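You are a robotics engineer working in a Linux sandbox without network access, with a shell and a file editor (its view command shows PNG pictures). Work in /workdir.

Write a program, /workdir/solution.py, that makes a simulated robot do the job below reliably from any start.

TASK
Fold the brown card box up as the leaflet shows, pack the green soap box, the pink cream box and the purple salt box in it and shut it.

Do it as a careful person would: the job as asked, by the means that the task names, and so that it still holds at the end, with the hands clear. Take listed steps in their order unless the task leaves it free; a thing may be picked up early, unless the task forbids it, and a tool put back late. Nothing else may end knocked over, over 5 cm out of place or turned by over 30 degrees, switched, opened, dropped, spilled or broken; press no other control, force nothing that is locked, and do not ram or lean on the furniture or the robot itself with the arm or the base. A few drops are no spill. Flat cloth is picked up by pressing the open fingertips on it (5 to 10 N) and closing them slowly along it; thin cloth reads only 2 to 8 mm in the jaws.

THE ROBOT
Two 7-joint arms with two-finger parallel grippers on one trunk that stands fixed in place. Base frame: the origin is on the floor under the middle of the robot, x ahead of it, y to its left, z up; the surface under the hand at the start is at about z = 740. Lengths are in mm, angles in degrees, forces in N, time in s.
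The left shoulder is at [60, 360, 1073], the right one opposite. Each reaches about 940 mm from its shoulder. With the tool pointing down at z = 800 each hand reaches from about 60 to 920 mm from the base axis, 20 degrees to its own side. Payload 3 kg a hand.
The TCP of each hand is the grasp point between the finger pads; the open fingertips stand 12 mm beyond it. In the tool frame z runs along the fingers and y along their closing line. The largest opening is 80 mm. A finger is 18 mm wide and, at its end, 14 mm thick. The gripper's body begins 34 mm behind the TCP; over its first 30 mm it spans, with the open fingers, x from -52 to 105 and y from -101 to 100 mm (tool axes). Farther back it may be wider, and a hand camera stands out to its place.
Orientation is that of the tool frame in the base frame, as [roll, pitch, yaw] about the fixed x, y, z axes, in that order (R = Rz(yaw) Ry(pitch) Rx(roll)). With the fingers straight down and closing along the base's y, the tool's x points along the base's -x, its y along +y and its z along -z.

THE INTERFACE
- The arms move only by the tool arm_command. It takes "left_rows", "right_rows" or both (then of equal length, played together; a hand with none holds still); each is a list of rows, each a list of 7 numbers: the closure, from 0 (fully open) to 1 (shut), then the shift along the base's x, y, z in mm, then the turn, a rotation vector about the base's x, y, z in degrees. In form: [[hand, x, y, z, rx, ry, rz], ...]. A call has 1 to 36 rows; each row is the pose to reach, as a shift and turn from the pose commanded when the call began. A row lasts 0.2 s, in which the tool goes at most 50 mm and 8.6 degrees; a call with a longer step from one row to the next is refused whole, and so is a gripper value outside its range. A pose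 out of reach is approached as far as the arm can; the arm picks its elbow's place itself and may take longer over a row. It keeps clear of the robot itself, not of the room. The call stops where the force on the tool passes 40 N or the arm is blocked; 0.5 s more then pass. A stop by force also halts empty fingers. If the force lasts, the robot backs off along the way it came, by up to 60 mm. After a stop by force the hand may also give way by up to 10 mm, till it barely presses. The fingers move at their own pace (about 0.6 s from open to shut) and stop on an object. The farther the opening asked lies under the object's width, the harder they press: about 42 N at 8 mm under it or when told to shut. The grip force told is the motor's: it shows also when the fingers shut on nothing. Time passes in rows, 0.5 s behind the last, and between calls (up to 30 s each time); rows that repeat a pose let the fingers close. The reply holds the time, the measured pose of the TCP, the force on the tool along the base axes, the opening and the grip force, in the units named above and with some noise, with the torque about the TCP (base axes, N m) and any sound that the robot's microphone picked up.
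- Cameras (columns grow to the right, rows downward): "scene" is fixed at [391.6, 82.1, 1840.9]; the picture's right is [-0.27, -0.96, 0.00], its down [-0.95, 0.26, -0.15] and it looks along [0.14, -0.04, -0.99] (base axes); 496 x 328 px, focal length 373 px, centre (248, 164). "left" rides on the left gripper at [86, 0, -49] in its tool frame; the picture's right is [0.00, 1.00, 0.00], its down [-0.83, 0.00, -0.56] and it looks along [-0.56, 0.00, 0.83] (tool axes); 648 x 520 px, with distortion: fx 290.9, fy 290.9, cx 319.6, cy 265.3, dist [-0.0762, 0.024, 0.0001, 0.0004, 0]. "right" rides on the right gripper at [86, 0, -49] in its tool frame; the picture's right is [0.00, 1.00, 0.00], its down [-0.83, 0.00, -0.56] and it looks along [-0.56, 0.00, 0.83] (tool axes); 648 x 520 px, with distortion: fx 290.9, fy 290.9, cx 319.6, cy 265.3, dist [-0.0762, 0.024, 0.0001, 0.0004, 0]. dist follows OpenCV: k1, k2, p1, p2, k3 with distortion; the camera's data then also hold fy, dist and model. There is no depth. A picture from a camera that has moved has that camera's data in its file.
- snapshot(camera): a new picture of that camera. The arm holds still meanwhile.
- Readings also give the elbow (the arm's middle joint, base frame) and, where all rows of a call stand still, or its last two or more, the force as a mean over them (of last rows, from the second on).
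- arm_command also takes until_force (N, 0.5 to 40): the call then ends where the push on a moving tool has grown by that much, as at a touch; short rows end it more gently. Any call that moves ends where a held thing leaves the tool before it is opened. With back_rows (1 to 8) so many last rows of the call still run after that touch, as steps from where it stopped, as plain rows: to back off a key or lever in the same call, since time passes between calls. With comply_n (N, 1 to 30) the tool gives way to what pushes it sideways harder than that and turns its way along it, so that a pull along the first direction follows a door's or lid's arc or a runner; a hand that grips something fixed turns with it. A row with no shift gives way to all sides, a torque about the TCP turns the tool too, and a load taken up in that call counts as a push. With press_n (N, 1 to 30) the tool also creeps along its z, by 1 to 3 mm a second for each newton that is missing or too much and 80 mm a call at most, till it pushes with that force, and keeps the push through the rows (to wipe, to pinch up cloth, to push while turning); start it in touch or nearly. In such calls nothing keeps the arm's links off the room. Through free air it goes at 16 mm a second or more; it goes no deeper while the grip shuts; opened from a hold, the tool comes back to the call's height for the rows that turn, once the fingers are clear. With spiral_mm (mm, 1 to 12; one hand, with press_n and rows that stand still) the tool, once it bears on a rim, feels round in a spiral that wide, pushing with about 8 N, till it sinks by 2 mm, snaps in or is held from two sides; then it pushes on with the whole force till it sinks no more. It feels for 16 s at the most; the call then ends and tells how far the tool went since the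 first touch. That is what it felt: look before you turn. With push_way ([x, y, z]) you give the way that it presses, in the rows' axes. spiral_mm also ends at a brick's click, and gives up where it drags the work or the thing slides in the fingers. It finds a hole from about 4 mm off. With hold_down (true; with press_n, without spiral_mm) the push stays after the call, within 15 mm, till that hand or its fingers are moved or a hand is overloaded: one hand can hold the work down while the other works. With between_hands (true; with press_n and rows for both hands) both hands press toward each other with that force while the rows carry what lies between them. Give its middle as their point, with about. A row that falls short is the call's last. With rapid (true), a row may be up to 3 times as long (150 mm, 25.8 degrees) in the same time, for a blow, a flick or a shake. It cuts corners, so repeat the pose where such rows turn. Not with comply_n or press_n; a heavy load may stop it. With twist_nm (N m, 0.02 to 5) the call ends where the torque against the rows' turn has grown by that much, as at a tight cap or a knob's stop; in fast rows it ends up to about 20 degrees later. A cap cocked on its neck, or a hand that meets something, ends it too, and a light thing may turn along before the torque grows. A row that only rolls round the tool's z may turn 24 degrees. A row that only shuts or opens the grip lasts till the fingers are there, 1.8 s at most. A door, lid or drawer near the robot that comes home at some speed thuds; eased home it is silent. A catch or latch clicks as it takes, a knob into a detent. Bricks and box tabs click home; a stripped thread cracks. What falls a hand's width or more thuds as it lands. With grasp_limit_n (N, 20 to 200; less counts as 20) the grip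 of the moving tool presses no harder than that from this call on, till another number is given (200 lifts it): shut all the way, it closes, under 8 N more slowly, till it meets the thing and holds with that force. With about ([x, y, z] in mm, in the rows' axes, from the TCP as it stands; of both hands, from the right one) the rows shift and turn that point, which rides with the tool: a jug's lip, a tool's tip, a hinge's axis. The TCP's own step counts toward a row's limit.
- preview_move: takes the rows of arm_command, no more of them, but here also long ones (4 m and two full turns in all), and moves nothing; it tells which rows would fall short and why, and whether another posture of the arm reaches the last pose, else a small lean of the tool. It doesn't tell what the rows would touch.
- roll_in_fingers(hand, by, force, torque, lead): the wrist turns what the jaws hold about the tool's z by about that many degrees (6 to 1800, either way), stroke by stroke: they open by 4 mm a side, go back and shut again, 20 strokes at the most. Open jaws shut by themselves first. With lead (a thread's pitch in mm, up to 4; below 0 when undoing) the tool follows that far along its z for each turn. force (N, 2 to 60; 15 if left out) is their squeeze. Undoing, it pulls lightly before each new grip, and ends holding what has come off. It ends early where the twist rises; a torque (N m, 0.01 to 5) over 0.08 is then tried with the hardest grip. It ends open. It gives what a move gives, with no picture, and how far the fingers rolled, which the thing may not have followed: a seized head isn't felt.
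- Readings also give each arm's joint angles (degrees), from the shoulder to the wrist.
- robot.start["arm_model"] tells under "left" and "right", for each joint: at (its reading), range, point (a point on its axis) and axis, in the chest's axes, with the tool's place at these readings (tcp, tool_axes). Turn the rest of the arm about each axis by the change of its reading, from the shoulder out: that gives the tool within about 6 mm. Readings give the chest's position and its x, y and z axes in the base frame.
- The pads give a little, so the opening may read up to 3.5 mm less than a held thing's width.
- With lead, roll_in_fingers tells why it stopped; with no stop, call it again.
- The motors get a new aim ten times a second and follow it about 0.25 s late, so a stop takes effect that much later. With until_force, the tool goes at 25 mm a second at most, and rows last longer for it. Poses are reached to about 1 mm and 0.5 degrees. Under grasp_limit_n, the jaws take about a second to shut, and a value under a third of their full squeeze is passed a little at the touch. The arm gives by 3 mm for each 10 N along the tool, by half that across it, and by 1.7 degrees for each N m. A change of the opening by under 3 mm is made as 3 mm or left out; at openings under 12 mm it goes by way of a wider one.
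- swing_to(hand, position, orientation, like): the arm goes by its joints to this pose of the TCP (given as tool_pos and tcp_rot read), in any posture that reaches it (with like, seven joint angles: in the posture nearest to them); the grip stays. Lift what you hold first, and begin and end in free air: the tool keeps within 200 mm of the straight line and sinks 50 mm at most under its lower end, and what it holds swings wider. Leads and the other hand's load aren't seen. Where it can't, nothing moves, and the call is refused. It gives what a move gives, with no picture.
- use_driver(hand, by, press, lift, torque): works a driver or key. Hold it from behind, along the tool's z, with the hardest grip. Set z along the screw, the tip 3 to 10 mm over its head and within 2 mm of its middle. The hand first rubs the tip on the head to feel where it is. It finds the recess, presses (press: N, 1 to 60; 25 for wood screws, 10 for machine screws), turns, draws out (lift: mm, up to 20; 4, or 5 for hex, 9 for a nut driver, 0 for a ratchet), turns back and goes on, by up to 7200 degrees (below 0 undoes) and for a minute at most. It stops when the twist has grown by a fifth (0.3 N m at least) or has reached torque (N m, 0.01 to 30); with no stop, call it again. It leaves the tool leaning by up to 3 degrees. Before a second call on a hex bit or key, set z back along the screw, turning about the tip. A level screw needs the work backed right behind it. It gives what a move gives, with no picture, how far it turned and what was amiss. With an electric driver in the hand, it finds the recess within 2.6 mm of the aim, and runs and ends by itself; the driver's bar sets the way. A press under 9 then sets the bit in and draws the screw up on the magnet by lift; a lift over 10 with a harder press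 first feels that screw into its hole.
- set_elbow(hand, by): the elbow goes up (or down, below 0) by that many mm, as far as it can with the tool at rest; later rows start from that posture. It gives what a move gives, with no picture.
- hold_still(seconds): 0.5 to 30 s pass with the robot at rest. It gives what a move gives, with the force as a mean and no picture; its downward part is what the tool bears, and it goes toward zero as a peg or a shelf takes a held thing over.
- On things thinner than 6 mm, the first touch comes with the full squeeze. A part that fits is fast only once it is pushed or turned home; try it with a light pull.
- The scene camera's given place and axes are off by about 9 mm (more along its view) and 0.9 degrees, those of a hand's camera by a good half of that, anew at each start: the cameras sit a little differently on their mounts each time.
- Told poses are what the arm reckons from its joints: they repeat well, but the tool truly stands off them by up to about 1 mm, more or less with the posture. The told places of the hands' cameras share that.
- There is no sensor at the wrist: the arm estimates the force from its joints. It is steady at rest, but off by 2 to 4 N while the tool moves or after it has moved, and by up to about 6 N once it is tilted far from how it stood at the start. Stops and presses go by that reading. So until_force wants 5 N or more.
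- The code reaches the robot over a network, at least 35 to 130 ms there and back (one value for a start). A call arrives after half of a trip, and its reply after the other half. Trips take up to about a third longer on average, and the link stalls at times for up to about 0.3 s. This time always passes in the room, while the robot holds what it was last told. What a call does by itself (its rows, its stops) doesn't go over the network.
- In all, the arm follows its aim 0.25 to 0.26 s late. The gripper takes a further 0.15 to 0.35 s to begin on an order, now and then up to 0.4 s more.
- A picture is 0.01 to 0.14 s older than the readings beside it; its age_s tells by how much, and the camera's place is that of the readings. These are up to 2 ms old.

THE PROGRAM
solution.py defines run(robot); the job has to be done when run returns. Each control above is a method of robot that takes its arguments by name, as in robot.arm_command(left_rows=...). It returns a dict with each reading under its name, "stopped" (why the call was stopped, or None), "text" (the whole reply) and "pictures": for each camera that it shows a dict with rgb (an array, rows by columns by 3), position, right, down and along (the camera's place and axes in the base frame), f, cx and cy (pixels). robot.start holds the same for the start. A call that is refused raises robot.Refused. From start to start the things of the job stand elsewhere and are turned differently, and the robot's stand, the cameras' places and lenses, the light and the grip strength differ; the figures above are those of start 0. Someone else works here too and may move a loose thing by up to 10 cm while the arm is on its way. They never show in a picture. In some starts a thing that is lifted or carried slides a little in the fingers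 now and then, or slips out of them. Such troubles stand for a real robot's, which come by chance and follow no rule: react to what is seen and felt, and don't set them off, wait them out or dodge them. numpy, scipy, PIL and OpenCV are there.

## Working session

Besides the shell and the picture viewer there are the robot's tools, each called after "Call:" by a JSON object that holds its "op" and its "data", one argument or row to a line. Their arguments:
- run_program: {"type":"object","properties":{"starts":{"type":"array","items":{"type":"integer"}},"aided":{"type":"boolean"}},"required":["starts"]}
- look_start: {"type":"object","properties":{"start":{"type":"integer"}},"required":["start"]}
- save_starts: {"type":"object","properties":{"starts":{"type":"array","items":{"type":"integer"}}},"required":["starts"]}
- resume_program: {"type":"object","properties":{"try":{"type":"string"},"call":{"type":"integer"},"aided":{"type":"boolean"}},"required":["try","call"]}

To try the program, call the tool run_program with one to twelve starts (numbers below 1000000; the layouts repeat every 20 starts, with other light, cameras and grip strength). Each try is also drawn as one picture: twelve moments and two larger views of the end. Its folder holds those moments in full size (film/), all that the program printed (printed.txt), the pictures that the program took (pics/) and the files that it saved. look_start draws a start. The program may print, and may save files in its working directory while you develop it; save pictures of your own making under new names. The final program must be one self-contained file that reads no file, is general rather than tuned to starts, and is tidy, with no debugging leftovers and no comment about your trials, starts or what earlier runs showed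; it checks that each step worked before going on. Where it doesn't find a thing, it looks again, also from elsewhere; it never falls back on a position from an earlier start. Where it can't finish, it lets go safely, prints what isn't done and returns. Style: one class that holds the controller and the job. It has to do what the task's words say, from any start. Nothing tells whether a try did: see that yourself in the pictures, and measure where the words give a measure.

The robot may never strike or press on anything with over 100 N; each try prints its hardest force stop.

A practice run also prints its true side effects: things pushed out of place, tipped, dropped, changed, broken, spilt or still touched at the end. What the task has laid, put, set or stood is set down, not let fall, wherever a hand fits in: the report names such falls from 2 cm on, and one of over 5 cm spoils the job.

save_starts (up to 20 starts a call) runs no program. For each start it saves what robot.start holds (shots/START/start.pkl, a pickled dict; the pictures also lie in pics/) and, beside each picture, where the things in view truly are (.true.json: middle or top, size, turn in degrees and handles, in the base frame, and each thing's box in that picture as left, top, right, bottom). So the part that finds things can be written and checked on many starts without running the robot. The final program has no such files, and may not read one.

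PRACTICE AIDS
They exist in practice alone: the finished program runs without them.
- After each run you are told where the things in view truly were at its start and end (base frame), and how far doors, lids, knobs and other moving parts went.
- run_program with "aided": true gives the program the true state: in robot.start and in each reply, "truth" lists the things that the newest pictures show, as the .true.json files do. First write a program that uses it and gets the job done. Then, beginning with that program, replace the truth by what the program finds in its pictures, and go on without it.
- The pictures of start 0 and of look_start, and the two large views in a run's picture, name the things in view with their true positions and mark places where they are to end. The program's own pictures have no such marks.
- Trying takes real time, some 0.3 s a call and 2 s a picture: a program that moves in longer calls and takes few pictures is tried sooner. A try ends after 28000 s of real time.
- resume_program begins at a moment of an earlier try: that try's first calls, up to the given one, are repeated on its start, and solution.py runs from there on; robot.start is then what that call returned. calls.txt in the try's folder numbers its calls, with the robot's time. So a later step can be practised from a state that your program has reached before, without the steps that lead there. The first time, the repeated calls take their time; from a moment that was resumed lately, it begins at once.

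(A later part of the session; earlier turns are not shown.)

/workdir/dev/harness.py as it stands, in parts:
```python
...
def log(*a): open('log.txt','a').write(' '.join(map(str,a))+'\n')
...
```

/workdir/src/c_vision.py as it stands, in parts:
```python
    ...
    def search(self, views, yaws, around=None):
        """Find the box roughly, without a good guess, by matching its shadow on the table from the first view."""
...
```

Call:
{"op": "run_program", "data": {
  "starts": [8,0,9,19],
  "aided": true
}}

```text
start 8: the program ran to its end; ended at 465 s after 260 calls; force stops 0; side effects: none; picture: runs/048_start8/film.png
truly, at the start (base frame, mm): brown card box middle [519.0, 142.0, 741.0], turned 1.0 degrees; green soap box middle [564.0, -214.0, 751.0], turned -152.0 degrees; brown card box inside top [519.0, 144.0, 743.0], turned 1.0 degrees; pink cream box middle [545.0, -302.0, 751.0], turned -11.0 degrees; purple salt box middle [765.0, -258.0, 751.0], turned -108.0 degrees; brown card box back wall middle [517.0, 263.0, 741.0], turned to -0.0 degrees (shut 90.0, open 0.0); brown card box right side middle [635.0, 144.0, 741.0], turned to -0.0 degrees (shut 90.0, open 0.0); brown card box right back ear middle [632.0, 262.0, 741.0], turned to 0.0 degrees (shut 90.0, open 0.0); brown card box left side middle [403.0, 140.0, 741.0], turned to -0.0 degrees (shut 90.0, open 0.0); brown card box front wall middle [521.0, 22.0, 741.0], turned to -0.0 degrees (shut 90.0, open 0.0); brown card box left back ear middle [401.0, 258.0, 741.0], turned to 0.0 degrees (shut 90.0, open 0.0); brown card box right front ear middle [636.0, 27.0, 741.0], turned to -0.0 degrees (shut 90.0, open 0.0); brown card box inner wall middle [522.0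, -43.0, 741.0], turned to -0.0 degrees (shut 90.0, open 0.0); brown card box wall top middle [521.0, -11.0, 741.0], turned to -0.0 degrees (shut 90.0, open 0.0); brown card box left front ear middle [405.0, 23.0, 741.0], turned to -0.0 degrees (shut 90.0, open 0.0); brown card box lid middle [515.0, 379.0, 741.0], turned to 0.0 degrees (shut 90.0, open 0.0)
truly, at the end (base frame, mm): brown card box wall top middle [547.0, -233.0, 800.0], turned to 87.1 degrees (shut 90.0, open 0.0); brown card box front wall middle [547.0, -237.0, 771.0], turned to 89.5 degrees (shut 90.0, open 0.0); brown card box inner wall middle [547.0, -230.0, 771.0], turned to 92.2 degrees (shut 90.0, open 0.0); brown card box left side middle [463.0, -143.0, 771.0], turned to 89.6 degrees (shut 90.0, open 0.0); brown card box left lid wing middle [470.0, -139.0, 774.0], turned to 96.1 degrees (shut 90.0, open 0.0); brown card box lid middle [550.0, -138.0, 797.0], turned to 93.9 degrees (shut 90.0, open 0.0)
truly, parts that move: brown card box back wall turns from 90 (shut) to 0 (open) degrees: -0 at the start, -0.2 to 89.6 on the way, 88 at the end; brown card box right side turns from 90 (shut) to 0 (open) degrees: -0 at the start, -0 to 150 on the way, 89.6 at the end; brown card box right back ear turns from 90 (shut) to 0 (open) degrees: 0 at the start, -39.8 to 156.2 on the way, 89.6 at the end; brown card box left side turns from 90 (shut) to 0 (open) degrees: -0 at the start, -0 to 152.2 on the way, 89.6 at the end; brown card box front wall turns from 90 (shut) to 0 (open) degrees: -0 at the start, -0 to 90.7 on the way, 89.5 at the end; brown card box left back ear turns from 90 (shut) to 0 (open) degrees: 0 at the start, -48.8 to 159.1 on the way, 89.5 at the end; brown card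 box right front ear turns from 90 (shut) to 0 (open) degrees: -0 at the start, -39.9 to 151.6 on the way, 89.6 at the end; brown card box inner wall turns from 90 (shut) to 0 (open) degrees: -0 at the start, -1.1 to 109.8 on the way, 92.2 at the end
The box is folded, packed and shut.

start 0: the program ran to its end; ended at 465 s after 255 calls; force stops 0; side effects: none; picture: runs/048_start0/film.png
truly, at the start (base frame, mm): brown card box middle [687.0, 136.0, 741.0], turned 35.0 degrees; green soap box middle [445.0, -235.0, 751.0], turned -121.0 degrees; brown card box inside top [686.0, 138.0, 743.0], turned 35.0 degrees; pink cream box middle [558.0, -128.0, 751.0], turned -115.0 degrees; purple salt box middle [445.0, -75.0, 751.0], turned 100.0 degrees; brown card box back wall middle [617.0, 235.0, 741.0], turned to -0.0 degrees (shut 90.0, open 0.0); brown card box lid middle [550.0, 329.0, 741.0], turned to 0.0 degrees (shut 90.0, open 0.0); brown card box left back ear middle [525.0, 166.0, 741.0], turned to 0.0 degrees (shut 90.0, open 0.0); brown card box right back ear middle [713.0, 299.0, 741.0], turned to 0.0 degrees (shut 90.0, open 0.0); brown card box left lid wing middle [463.0, 272.0, 741.0], turned to 0.0 degrees (shut 90.0, open 0.0); brown card box right lid wing middle [634.0, 393.0, 741.0], turned to 0.0 degrees (shut 90.0, open 0.0); brown card box lid flap middle [487.0, 420.0, 741.0], turned to 0.0 degrees (shut 90.0, open 0.0); brown card box left side middle [592.0, 69.0, 741.0], turned to 0.0 degrees (shut 90.0, open 0.0); brown card box right side middle [781.0, 203.0, 741.0], turned to -0.0 degrees (shut 90.0, open 0.0); brown card box left front ear middle [660.0, -27.0, 741.0], turned to -0.0 degrees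 (shut 90.0, open 0.0); brown card box front wall middle [756.0, 37.0, 741.0], turned to -0.0 degrees (shut 90.0, open 0.0)
truly, at the end (base frame, mm): brown card box wall top middle [532.0, -237.0, 800.0], turned to 86.1 degrees (shut 90.0, open 0.0); brown card box front wall middle [532.0, -240.0, 771.0], turned to 89.5 degrees (shut 90.0, open 0.0); brown card box inner wall middle [533.0, -233.0, 771.0], turned to 93.1 degrees (shut 90.0, open 0.0); brown card box left side middle [454.0, -141.0, 771.0], turned to 89.5 degrees (shut 90.0, open 0.0); brown card box left lid wing middle [459.0, -137.0, 774.0], turned to 89.4 degrees (shut 90.0, open 0.0); brown card box lid middle [541.0, -142.0, 797.0], turned to 93.7 degrees (shut 90.0, open 0.0); brown card box right side middle [627.0, -157.0, 771.0], turned to 89.5 degrees (shut 90.0, open 0.0)
truly, parts that move: brown card box back wall turns from 90 (shut) to 0 (open) degrees: -0 at the start, -0.3 to 90.3 on the way, 87.9 at the end; brown card box lid turns from 90 (shut) to 0 (open) degrees: 0 at the start, -2.5 to 93.7 on the way, 93.7 at the end; brown card box left back ear turns from 90 (shut) to 0 (open) degrees: 0 at the start, -40.6 to 158.1 on the way, 89.6 at the end; brown card box right back ear turns from 90 (shut) to 0 (open) degrees: 0 at the start, -42.4 to 159.6 on the way, 89.6 at the end; brown card box left lid wing turns from 90 (shut) to 0 (open) degrees: 0 at the start, 0 to 154.7 on the way, 89.4 at the end; brown card box right lid wing turns from 90 (shut) to 0 (open) degrees: 0 at the start, 0 to 163.9 on the way, 94.9 at the end; brown card box lid flap turns from 90 (shut) to 0 (open) degrees: 0 at the start, 0 to 103.8 on the way, 86.2 at the end; brown card box left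 side turns from 90 (shut) to 0 (open) degrees: 0 at the start, 0 to 150.1 on the way, 89.5 at the end
The box is folded, packed and shut.

start 9: the program ran to its end; ended at 481 s after 270 calls; force stops 0; side effects: none; picture: runs/048_start9/film.png
truly, at the start (base frame, mm): brown card box middle [466.0, 206.0, 741.0], turned -44.0 degrees; green soap box middle [428.0, -193.0, 751.0], turned 119.0 degrees; brown card box inside top [467.0, 208.0, 743.0], turned -44.0 degrees; pink cream box middle [571.0, -166.0, 751.0], turned -52.0 degrees; purple salt box middle [581.0, -32.0, 751.0], turned -119.0 degrees; brown card box lid middle [629.0, 377.0, 741.0], turned to 0.0 degrees (shut 90.0, open 0.0); brown card box back wall middle [549.0, 294.0, 741.0], turned to -0.0 degrees (shut 90.0, open 0.0); brown card box left lid wing middle [556.0, 452.0, 741.0], turned to 0.0 degrees (shut 90.0, open 0.0); brown card box left back ear middle [464.0, 371.0, 741.0], turned to 0.0 degrees (shut 90.0, open 0.0); brown card box right lid wing middle [707.0, 308.0, 741.0], turned to 0.0 degrees (shut 90.0, open 0.0); brown card box lid flap middle [705.0, 458.0, 741.0], turned to 0.0 degrees (shut 90.0, open 0.0); brown card box right back ear middle [631.0, 212.0, 741.0], turned to 0.0 degrees (shut 90.0, open 0.0); brown card box left side middle [382.0, 286.0, 741.0], turned to 0.0 degrees (shut 90.0, open 0.0); brown card box right side middle [550.0, 127.0, 741.0], turned to -0.0 degrees (shut 90.0, open 0.0); brown card box front wall middle [383.0, 119.0, 741.0], turned to -0.0 degrees (shut 90.0, open 0.0); brown card box left front ear middle [301.0, 201.0, 741.0], turned to -0.0 degrees (shut 90.0, open 0.0)
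truly, at the end (base frame, mm): brown card box wall top middle [545.0, -236.0, 800.0], turned to 87.7 degrees (shut 90.0, open 0.0); brown card box front wall middle [545.0, -239.0, 771.0], turned to 89.5 degrees (shut 90.0, open 0.0); brown card box inner wall middle [545.0, -232.0, 771.0], turned to 91.6 degrees (shut 90.0, open 0.0); brown card box left side middle [461.0, -145.0, 771.0], turned to 89.8 degrees (shut 90.0, open 0.0); brown card box lid middle [548.0, -140.0, 797.0], turned to 94.0 degrees (shut 90.0, open 0.0); stepped wall panel middle [571.0, -842.0, 789.0], turned -90.0 degrees; brown card box right side middle [634.0, -150.0, 771.0], turned to 89.6 degrees (shut 90.0, open 0.0)
truly, parts that move: brown card box lid turns from 90 (shut) to 0 (open) degrees: 0 at the start, -2.6 to 94 on the way, 94 at the end; brown card box back wall turns from 90 (shut) to 0 (open) degrees: -0 at the start, -0.1 to 89.2 on the way, 87.9 at the end; brown card box left lid wing turns from 90 (shut) to 0 (open) degrees: 0 at the start, 0 to 165.5 on the way, 95.7 at the end; brown card box left back ear turns from 90 (shut) to 0 (open) degrees: 0 at the start, -60.2 to 156.8 on the way, 89.5 at the end; brown card box right lid wing turns from 90 (shut) to 0 (open) degrees: 0 at the start, 0 to 165.6 on the way, 95.7 at the end; brown card box lid flap turns from 90 (shut) to 0 (open) degrees: 0 at the start, 0 to 102.4 on the way, 85.9 at the end; brown card box right back ear turns from 90 (shut) to 0 (open) degrees: 0 at the start, -55.2 to 159.3 on the way, 89.5 at the end; brown card box left side turns from 90 (shut) to 0 (open) degrees: 0 at the start, 0 to 155.6 on the way, 89.8 at the end
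The box is folded, packed and shut.

start 19: the program ran to its end; ended at 304 s after 201 calls; force stops 0; side effects: none; picture: runs/048_start19/film.png
truly, at the start (base frame, mm): brown card box middle [452.0, 136.0, 741.0], turned -2.0 degrees; green soap box middle [511.0, -344.0, 751.0], turned 150.0 degrees; brown card box inside top [453.0, 138.0, 743.0], turned -2.0 degrees; pink cream box middle [416.0, -308.0, 751.0], turned 109.0 degrees; purple salt box middle [530.0, -171.0, 751.0], turned -20.0 degrees; leaflet middle [791.0, 249.0, 873.0], turned -110.0 degrees; brown card box right back ear middle [573.0, 249.0, 741.0], turned to 0.0 degrees (shut 90.0, open 0.0); brown card box right side middle [568.0, 131.0, 741.0], turned to -0.0 degrees (shut 90.0, open 0.0); brown card box back wall middle [458.0, 257.0, 741.0], turned to -0.0 degrees (shut 90.0, open 0.0); brown card box right lid wing middle [567.0, 371.0, 741.0], turned to 0.0 degrees (shut 90.0, open 0.0); brown card box inner wall middle [445.0, -49.0, 741.0], turned to -0.0 degrees (shut 90.0, open 0.0); brown card box lid middle [462.0, 372.0, 741.0], turned to 0.0 degrees (shut 90.0, open 0.0); brown card box right front ear middle [563.0, 14.0, 741.0], turned to -0.0 degrees (shut 90.0, open 0.0); brown card box wall top middle [446.0, -17.0, 741.0], turned to -0.0 degrees (shut 90.0, open 0.0); brown card box front wall middle [447.0, 15.0, 741.0], turned to -0.0 degrees (shut 90.0, open 0.0); brown card box left back ear middle [342.0, 258.0, 741.0], turned to 0.0 degrees (shut 90.0, open 0.0)
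truly, at the end (base frame, mm): brown card box middle [440.0, 161.0, 741.0], turned -15.0 degrees; green soap box middle [511.0, -344.0, 751.0], turned 150.0 degrees; brown card box inside top [441.0, 163.0, 743.0], turned -15.0 degrees; pink cream box middle [416.0, -308.0, 751.0], turned 109.0 degrees; purple salt box middle [530.0, -171.0, 751.0], turned -20.0 degrees; brown card box lid flap middle [521.0, 465.0, 867.0], turned to 0.0 degrees (shut 90.0, open 0.0); brown card box lid middle [496.0, 371.0, 813.0], turned to -1.5 degrees (shut 90.0, open 0.0); brown card box right lid wing middle [598.0, 347.0, 815.0], turned to 0.2 degrees (shut 90.0, open 0.0); brown card box left lid wing middle [396.0, 401.0, 815.0], turned to 0.2 degrees (shut 90.0, open 0.0); brown card box back wall middle [470.0, 274.0, 756.0], turned to 30.6 degrees (shut 90.0, open 0.0); brown card box left back ear middle [408.0, 262.0, 771.0], turned to 87.5 degrees (shut 90.0, open 0.0); brown card box right back ear middle [518.0, 232.0, 771.0], turned to 90.0 degrees (shut 90.0, open 0.0); brown card box right side middle [524.0, 139.0, 771.0], turned to 89.2 degrees (shut 90.0, open 0.0); brown card box left side middle [357.0, 184.0, 771.0], turned to 90.0 degrees (shut 90.0, open 0.0); leaflet middle [791.0, 249.0, 873.0], turned -110.0 degrees; brown card box wall top middle [417.0, 76.0, 800.0], turned to 87.9 degrees (shut 90.0, open 0.0)
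truly, parts that move: brown card box right back ear turns from 90 (shut) to 0 (open) degrees: 0 at the start, -40.9 to 159.7 on the way, 90 at the end; brown card box right side turns from 90 (shut) to 0 (open) degrees: -0 at the start, -0 to 150.3 on the way, 89.2 at the end; brown card box back wall turns from 90 (shut) to 0 (open) degrees: -0 at the start, -0.1 to 88.1 on the way, 30.6 at the end; brown card box right lid wing turns from 90 (shut) to 0 (open) degrees: 0 at the start, 0 to 0.2 on the way, 0.2 at the end; brown card box inner wall turns from 90 (shut) to 0 (open) degrees: -0 at the start, -1.6 to 109.2 on the way, 91.4 at the end; brown card box lid turns from 90 (shut) to 0 (open) degrees: 0 at the start, -1.5 to 0.1 on the way, -1.5 at the end; brown card box right front ear turns from 90 (shut) to 0 (open) degrees: -0 at the start, -41 to 150.3 on the way, 89.6 at the end; brown card box wall top turns from 90 (shut) to 0 (open) degrees: -0 at the start, -0 to 96.4 on the way, 87.9 at the end
Trouble trying to lift the front wall: the crease stands at only 5 degrees.
Trouble trying to pack the green soap box: it cannot be found.
Trouble trying to pack the green soap box: it cannot be found.
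dev stop
```

```bash
cd /workdir
cat > tools/sumlog.py <<'E'
"sumlog.py RUN [all]: troubles and worst vision errors per step"
import sys,glob,re,numpy as np
S={}
for f in sorted(glob.glob(f'/workdir/runs/{sys.argv[1]}*/log.txt')):
    st=''; n=f.split('/')[-2].split('start')[1]; end=''
    for l in open(f):
        l=l.rstrip()
        if l.startswith('---'): st=l[4:].split(' (')[0].replace('the ',''); S.setdefault(st,[])
        elif 'LOCATE' in l:
            m=re.search(r'err (\S+)',l); cr=re.findall(r'(\w+) (-?\d+)/(-?\d+)',l)
            S[st].append((n,np.array(eval(m[1])) if m else None,cr,'LOST' in l))
        elif re.search('TROUBLE|out of reach|leant|passed its|thud|Error|left the',l): print(n,st,'|',l.strip()[:260])
        elif l.startswith('END'): print(n,l)
if len(sys.argv)>2:
  for st,R in S.items():
    E=[(n,e) for n,e,_,lost in R if e is not None and not lost]
    if not R: continue
    o=f'{st[:22]:22s}'
    if E:
        A=np.array([e for n,e in E]); o+=f' mean {A.mean(0).round(1)} max '+' '.join(f'{A[np.abs(A[:,i]).argmax(),i]:.1f}({E[np.abs(A[:,i]).argmax()][0]})' for i in range(3))
    C={}
    for n,e,cr,lost in R:
        for k,a,b in cr:
            if b!='999': C.setdefault(k,[]).append((int(a)-int(b),int(b)))
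    for k,v in C.items(): v=np.array(v); o+=f' {k} {v[:,1].min()}..{v[:,1].max()} e{v[:,0].min()}..{v[:,0].max()}'
    print(o)
E
python tools/sumlog.py 048 all; grep -A12 "pack the green" runs/048_start19/log.txt | cut -c1-160; grep -h CARTON runs/048_start[089]/log.txt | cut -c10-120
```

```text
0 END sN=90 sF=90 feN=90 feF=90 beN=90 beF=90 front=90 top=86 inner=93 back=88 lid=94 wN=89 wF=95 flap=86
19 lift front wall | TROUBLE the crease stands at only 5 degrees
19 pack green soap box | TROUBLE it cannot be found
19 pack green soap box | TROUBLE it cannot be found
19 END sN=90 sF=89 feN=90 feF=90 beN=88 beF=90 front=90 top=88 inner=91 back=31 lid=-2 wN=0 wF=0 flap=0
8 END sN=90 sF=90 feN=90 feF=90 beN=90 beF=90 front=90 top=87 inner=92 back=88 lid=94 wN=96 wF=96 flap=86
9 END sN=90 sF=90 feN=90 feF=90 beN=90 beF=90 front=90 top=88 inner=92 back=88 lid=94 wN=96 wF=96 flap=86
raise first side       mean [ 0.3  0.8 -0.2] max 1.7(0) 2.2(8) -0.5(8) sN 87..90 e1..3 feN -31..-18 e0..2 sF 89..89 e1..1 feF -26..-26 e-1..-1
bring blank within rea mean [ 0.   0.9 -0.1] max -2.0(0) 2.0(8) -0.3(0) sN 87..90 e1..1 sF 89..89 e2..2
raise second side      mean [ 0.3  1.3 -0.1] max 1.2(9) 1.9(8) -0.3(8) sF 86..87 e0..3 feF -18..-16 e-1..1 sN 90..90 e0..0 feN -30..-30 e1..1
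fold far front ear     mean [ 0.4  1.  -0.1] max 1.7(0) 1.9(8) -0.2(8) feF 83..84 e-12..-10 sF 87..88 e0..1
fold near front ear    mean [ 0.8  1.  -0.2] max 2.1(0) 1.5(8) -0.3(8) feN 82..85 e-10..-8 sN 86..89 e0..2
lift front wall        mean [ 0.1  1.1 -0.1] max -1.5(0) 2.0(8) 0.7(0) front 3..19 e0..3 sN 88..88 e1..1 sF 87..87 e0..0
fold near back ear     mean [ 0.5  0.5 -0. ] max 1.7(9) 2.1(8) -0.3(8) beN -31..90 e-9..1
fold far back ear      mean [0.6 0.5 0. ] max 1.1(9) 2.3(8) 0.2(0) beF -26..91 e-5..1
fold back wall         mean [ 0.9 -0.1  0.1] max 2.4(8) 1.4(8) 0.3(9) back 30..31 e-2..-1
pack green soap box    mean [ 0.1  0.1 -0. ] max -1.5(8) -1.7(0) -0.4(8)
pack pink cream box    mean [ 0.4 -0.  -0. ] max 1.5(0) -2.0(0) -0.4(8)
pack purple salt box   mean [ 0.6 -0.  -0. ] max 1.8(0) -1.9(0) -0.4(8)
lay lid out            mean [ 0.2  0.  -0. ] max 1.9(0) -1.8(0) 0.4(0) back 30..30 e-1..-1
fold near wing         mean [-0.1  0.8  0. ] max -1.4(8) 1.5(8) 0.2(0) wN 90..97 e1..1
fold far wing          mean [-0.6  0.7 -0.1] max -2.5(8) 2.1(8) -0.3(8) wF 95..97 e0..1
fold flap              mean [0.3 0.6 0.1] max 1.3(0) 1.7(8) 0.3(0) flap 54..57 e1..1
shut lid               mean [ 0.2 -0.2  0. ] max -1.8(8) 1.7(8) 0.3(0) back 0..88 e-4..11 lid 61..94 e-3..15
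--- pack the green soap box (call 167)
168 [286] seek:894 R 198.5,-471.8,109.6 F2,0,-0 g68.4 
169 [286] seek:899 snap right
   CARTON 3 511,-344,740 local 197.0,-470.5,0.0 yaw -32 h22 mis 3.25 err -0.1,-0.0 -1.8
170 [287] seek:894 R 198.0,-471.0,109.2 F2,1,0 g68.4 
171 [287] seek:899 snap right
   CARTON 3 511,-344,740 local 197.0,-470.4,0.0 yaw 147 h22 mis 3.47 err -0.1,0.1 -2.8
172 [288] seek:894 R 197.9,-470.9,109.2 F2,1,0 g68.4 
173 [288] seek:899 snap right
   CARTON 3 511,-344,740 local 196.8,-470.3,0.0 yaw 149 h22 mis 3.51 err -0.3,0.3 -1.4
174 [289] seek:894 R 197.9,-470.9,109.2 F1,-1,1 g68.4 
175 [289] seek:899 snap right
   CARTON 3 511,-344,740 local 197.4,-470.4,0.0 yaw 147 h22 mis 3.45 err 0.3,0.0 -3.0
 3 446,-235,740 local -57.3,-333.9,0.0 yaw 59 h22 mis 0.23 err 1.2,-0.4 -0.1
 3 468,131,743 local -33.2,32.5,3.0 yaw 90 h22 mis 0.89 err -0.1,-0.2 -0.0
 4 559,-129,740 local 57.8,-227.2,0.0 yaw 66 h22 mis 0.30 err 1.1,-0.9 0.5
 4 509,61,743 local 7.8,-36.8,3.0 yaw 180 h22 mis 0.22 err 0.0,0.1 -0.2
 5 445,-76,740 local -55.7,-174.3,0.0 yaw 101 h22 mis 0.33 err 0.5,-1.3 1.1
 5 538,130,743 local 36.8,32.5,3.0 yaw 0 h22 mis 0.37 err 0.2,0.5 1.2
 3 565,-213,740 local 176.3,-294.2,0.0 yaw 27 h22 mis 0.16 err 0.7,1.2 -0.9
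 3 480,167,743 local -33.4,33.0,3.0 yaw 70 h22 mis 0.18 err -0.0,3.4 -0.4
 4 546,-301,740 local 193.4,-382.6,0.0 yaw -11 h22 mis 0.11 err 1.5,0.6 0.5
 4 494,87,743 local 7.2,-37.3,3.0 yaw 159 h22 mis 0.14 err 0.5,0.1 0.1
 5 765,-257,740 local 382.0,-264.8,0.0 yaw 71 h22 mis 0.27 err -0.3,0.6 -0.7
 5 546,141,743 local 37.0,31.6,3.0 yaw -21 h22 mis 0.24 err 0.7,0.0 -0.6
 3 428,-193,740 local 46.9,-317.7,0.0 yaw 120 h22 mis 0.27 err 0.2,0.4 1.0
 3 471,162,743 local -33.7,30.3,3.0 yaw 70 h22 mis 0.33 err -0.4,0.3 1.5
 4 572,-167,740 local 174.5,-244.2,0.0 yaw 128 h22 mis 0.22 err 0.9,-1.0 0.4
 4 486,84,743 local 7.3,-37.8,3.0 yaw 160 h22 mis 0.09 err 1.0,-0.0 -0.1
 5 524,-39,740 local 84.7,-140.2,0.0 yaw 52 h22 mis 0.54 err 1.6,0.3 1.5
 5 523,-39,740 local 84.3,-140.7,0.0 yaw 51 h22 mis 0.19 err 1.1,-0.0 0.2
 5 537,138,743 local 36.6,30.3,3.0 yaw 159 h22 mis 0.17 err -0.2,-0.0 -0.9
```

View /workdir/runs/048_start0/film.png

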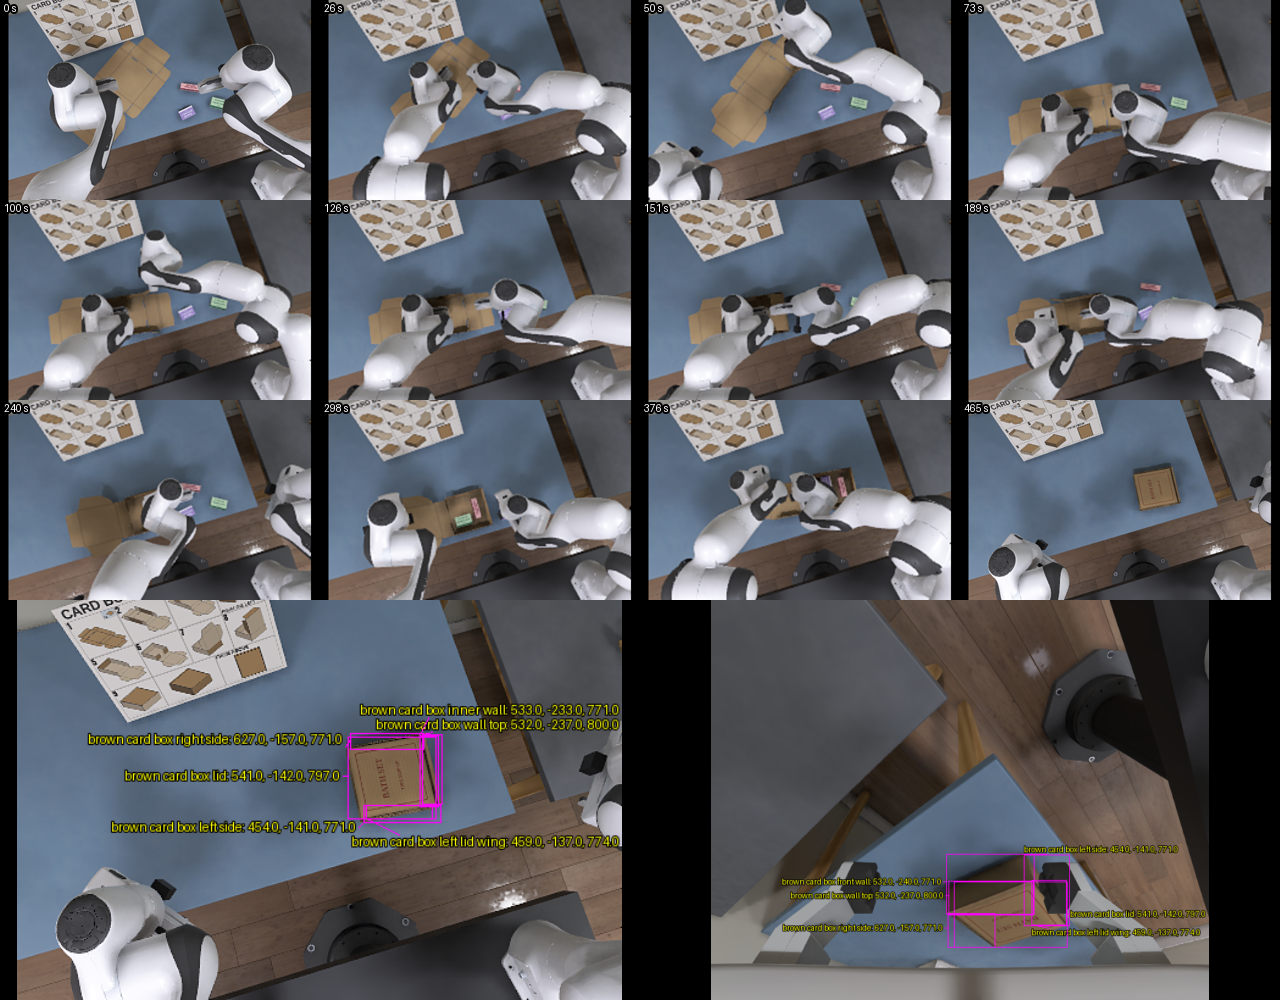

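```bash
cd /workdir; ls; wc -l src/*.py; cat src/a_head.py
```

```text
dev
pics
runs
shots
solution.py
src
start0
tools
view
  128 src/a_head.py
   82 src/b_motion.py
  248 src/c_vision.py
  111 src/d_room.py
  534 src/e_job.py
 1103 total
"""Fold a card mailer box from its flat blank, pack three cartons in it and shut it.

Box frame: the origin is on the table under the middle of the base, Y points to the lid, X to the
side that is farther from the robot, z up. A hand's attitude is (heading, tilt, roll): heading is
the direction of its camera side, tilt leans the wrist to that side and roll along the closing
line. Lengths are in mm, angles in degrees, forces in N.
"""
from contextlib import suppress
from functools import partial
from types import SimpleNamespace

import cv2
import numpy as np
from scipy.optimize import least_squares
from scipy.spatial import ConvexHull
from scipy.spatial.transform import Rotation

LEFT, RIGHT = "left", "right"
NEAR, FAR = -1, 1
CARD = 3.0
TIP = 12.0  # from the TCP to the fingertips
OPEN = 80.0


def vec(*values):
    return np.array(values, float)


def sin(angle):
    return np.sin(np.radians(angle))


def cos(angle):
    return np.cos(np.radians(angle))


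def spin(angle):
    return Rotation.from_euler("z", angle, degrees=True)


def attitude(angles):
    return Rotation.from_euler("xyz", (angles[2] + 180, angles[1], angles[0]), degrees=True)


def both_halves(half):
    return half + [(-x, y) for x, y in reversed(half)]


# The blank, parents first. Each panel: parent, a point on its crease, the axis it folds about, outline.
PANELS = {
    "base": (None, (0, 0), (1, 0), both_halves([(86.5, -91.5), (86.5, 91.5)])),
    "front": ("base", (0, -91.5), (-1, 0), both_halves([(86.5, -149.5), (86.5, -91.5)])),
    "top": ("front", (0, -149.5), (-1, 0), both_halves([(84, -156.3), (85, -149.5)])),
    "inner": ("top", (0, -156.3), (-1, 0),
              both_halves([(29, -213.5), (31, -216.5), (65, -216.5), (67, -213.5), (81.5, -213.5), (84, -156.3)])),
    "back": ("base", (0, 91.5), (1, 0), both_halves([(86.5, 91.5), (86.5, 149.7)])),
    "lid": ("back", (0, 149.7), (1, 0), both_halves([(83, 149.7), (83, 323)])),
    "flap": ("lid", (0, 323), (1, 0), both_halves([(77.3, 323), (66.5, 371.7)])),
}
SIDE = [(86.5, -88), (145, -88), (145, 88), (86.5, 88)]
FRONT_EAR = [(88, -88), (143.3, -88), (143.3, -128), (133.5, -149), (88, -149)]
BACK_EAR = [(88, 88), (143.3, 88), (143.3, 127), (133.5, 147.6), (88, 147.6)]
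WING = [(81.7, 154), (98, 161.3), (112, 174.7), (122, 189), (132.5, 212), (132.5, 297), (81.7, 316)]
for s in (NEAR, FAR):
    PANELS["side", s] = "base", (s * 86.5, 0), (0, -s), [(s * x, y) for x, y in SIDE]
    PANELS["front ear", s] = ("side", s), (0, -88), (-1, 0), [(s * x, y) for x, y in FRONT_EAR]
    PANELS["back ear", s] = ("side", s), (0, 88), (1, 0), [(s * x, y) for x, y in BACK_EAR]
    PANELS["wing", s] = "lid", (s * 81.7, 0), (0, -s), [(s * x, y) for x, y in WING]

# Pixel classes, told apart by their colour against the table's.
OTHER, TABLE, BROWN, GREEN, PINK, PURPLE = range(6)

# Top-down maps of the table: corner, cells along x and y, cell size.
MAP_CORNER, MAP_SHAPE, CELL = vec(150, -620), (230, 360), 4.0

# Cartons in packing order: name, size, place in the box and the hand's heading there.
CARTONS = {
    GREEN: ("green soap box", (75, 48, 22), (-33, 31), 270),
    PINK: ("pink cream box", (95, 30, 22), (8, -38), 180),
    PURPLE: ("purple salt box", (70, 45, 22), (36, 31), 180),
}
LEAFLET_WIDTH, LEAFLET_LEAN = 420, 27

SHOULDERS = {LEFT: vec(60, 360, 1073), RIGHT: vec(60, -360, 1073)}
# A hand's outermost points, from its fingertips in the tool frame: fingers, palm ends, camera, back.
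HAND = vec((0, 20, 0), (0, -20, 0), (0, 101, -46), (0, -101, -46), (105, 0, -60), (-52, 0, -60))
UPRIGHT, HOLD_BASE, HOLD_LID = (180, 0, 0), (180, -8, 0), (270, 4, 0)
# Where a hand stands to look at the box: fingertips and attitude.
FRONT_VIEW = (-30, -165, 150), (270, 0, 0), 0, OPEN
BACK_VIEW = (0, 190, 150), (90, 0, 0), 0, OPEN
SIDE_VIEW = (0, 250, 240), (90, -10, 0), 0, OPEN
LID_VIEW = (0, 340, 150), (90, 5, 0), 0, OPEN


def station(hands, supported, yaws, best):
    """What a stage needs of the box's place: the hands' outermost poses, points on the table, a range of yaw."""
    return SimpleNamespace(hands=hands, supported=vec(*supported), yaws=yaws, best=vec(*best))


UNDER_BASE = [(-45, -90, 0), (-45, 90, 0), (90, -90, 0)]
WALL_STATION = station(
    [(LEFT, (0, 85, 0), HOLD_BASE), (RIGHT, (0, -232, 0), UPRIGHT), (RIGHT, (164, -76, 0), (270, 10, 0)),
     (RIGHT, (155, -128, 26), (270, 12, -20)), (RIGHT, (-155, -128, 26), (270, 12, 20))],
    [(-95, -90, 0), (-95, 130, 0), (-30, -235, 0)], (-15, 15), (500, 130, 0))
EAR_STATIONS = {s: station(
    [(RIGHT, (0, -86, 15), UPRIGHT), (LEFT, (s * 126, 100, 36), (90, 6, 0)), (LEFT, (s * 86, 135, 36), (90, 6, 0))],
    UNDER_BASE, (-30, -5), (500, 115, -20)) for s in (NEAR, FAR)}
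TIPPING_STATION = station(
    [(LEFT, (0, -86, 15), UPRIGHT), (LEFT, (0, 14, 159), (180, 0, 60)), (LEFT, (0, 106, 182), (180, 0, 90)),
     (RIGHT, (36, 31, 120), UPRIGHT)], UNDER_BASE + [(-60, 300, 0)], (-20, 10), (500, 100, 0))
LID_STATION = station(
    [(RIGHT, (0, -86, 15), UPRIGHT), (RIGHT, (0, 163, 0), HOLD_LID), (RIGHT, (0, 324, 33), UPRIGHT),
     (LEFT, (152, 288, 0), (90, 21, 0)), (LEFT, (-152, 288, 0), (90, 21, 0)), (LEFT, (0, 390, 0), UPRIGHT)],
    UNDER_BASE + [(-135, 288, 0)], (-15, 15), (545, -130, 0))


class BoxPacker:
    """Finds the blank and the cartons, and folds, packs and shuts the box with both arms."""

    def __init__(self, robot):
        self.robot, self.reading = robot, robot.start
        self.aim = {LEFT: vec(0, 0, 0, 110, 0, 0, OPEN), RIGHT: vec(0, 0, 0, 250, 0, 0, OPEN)}
        self.aim = {hand: self.measured(hand) for hand in self.aim}
        self.cast, self.mounts = {}, {camera: np.zeros(6) for camera in (LEFT, RIGHT, "scene")}
        self.rim_points = {name: self.along_outline(panel[3]) for name, panel in PANELS.items()}
        self.table, self.table_edges, self.leaflet, self.cartons = 740.0, None, None, {}
        self.box, self.folds = vec(520, 120, 0), dict.fromkeys(PANELS, 0.0)
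        self.hold, self.clicks = None, 0
```

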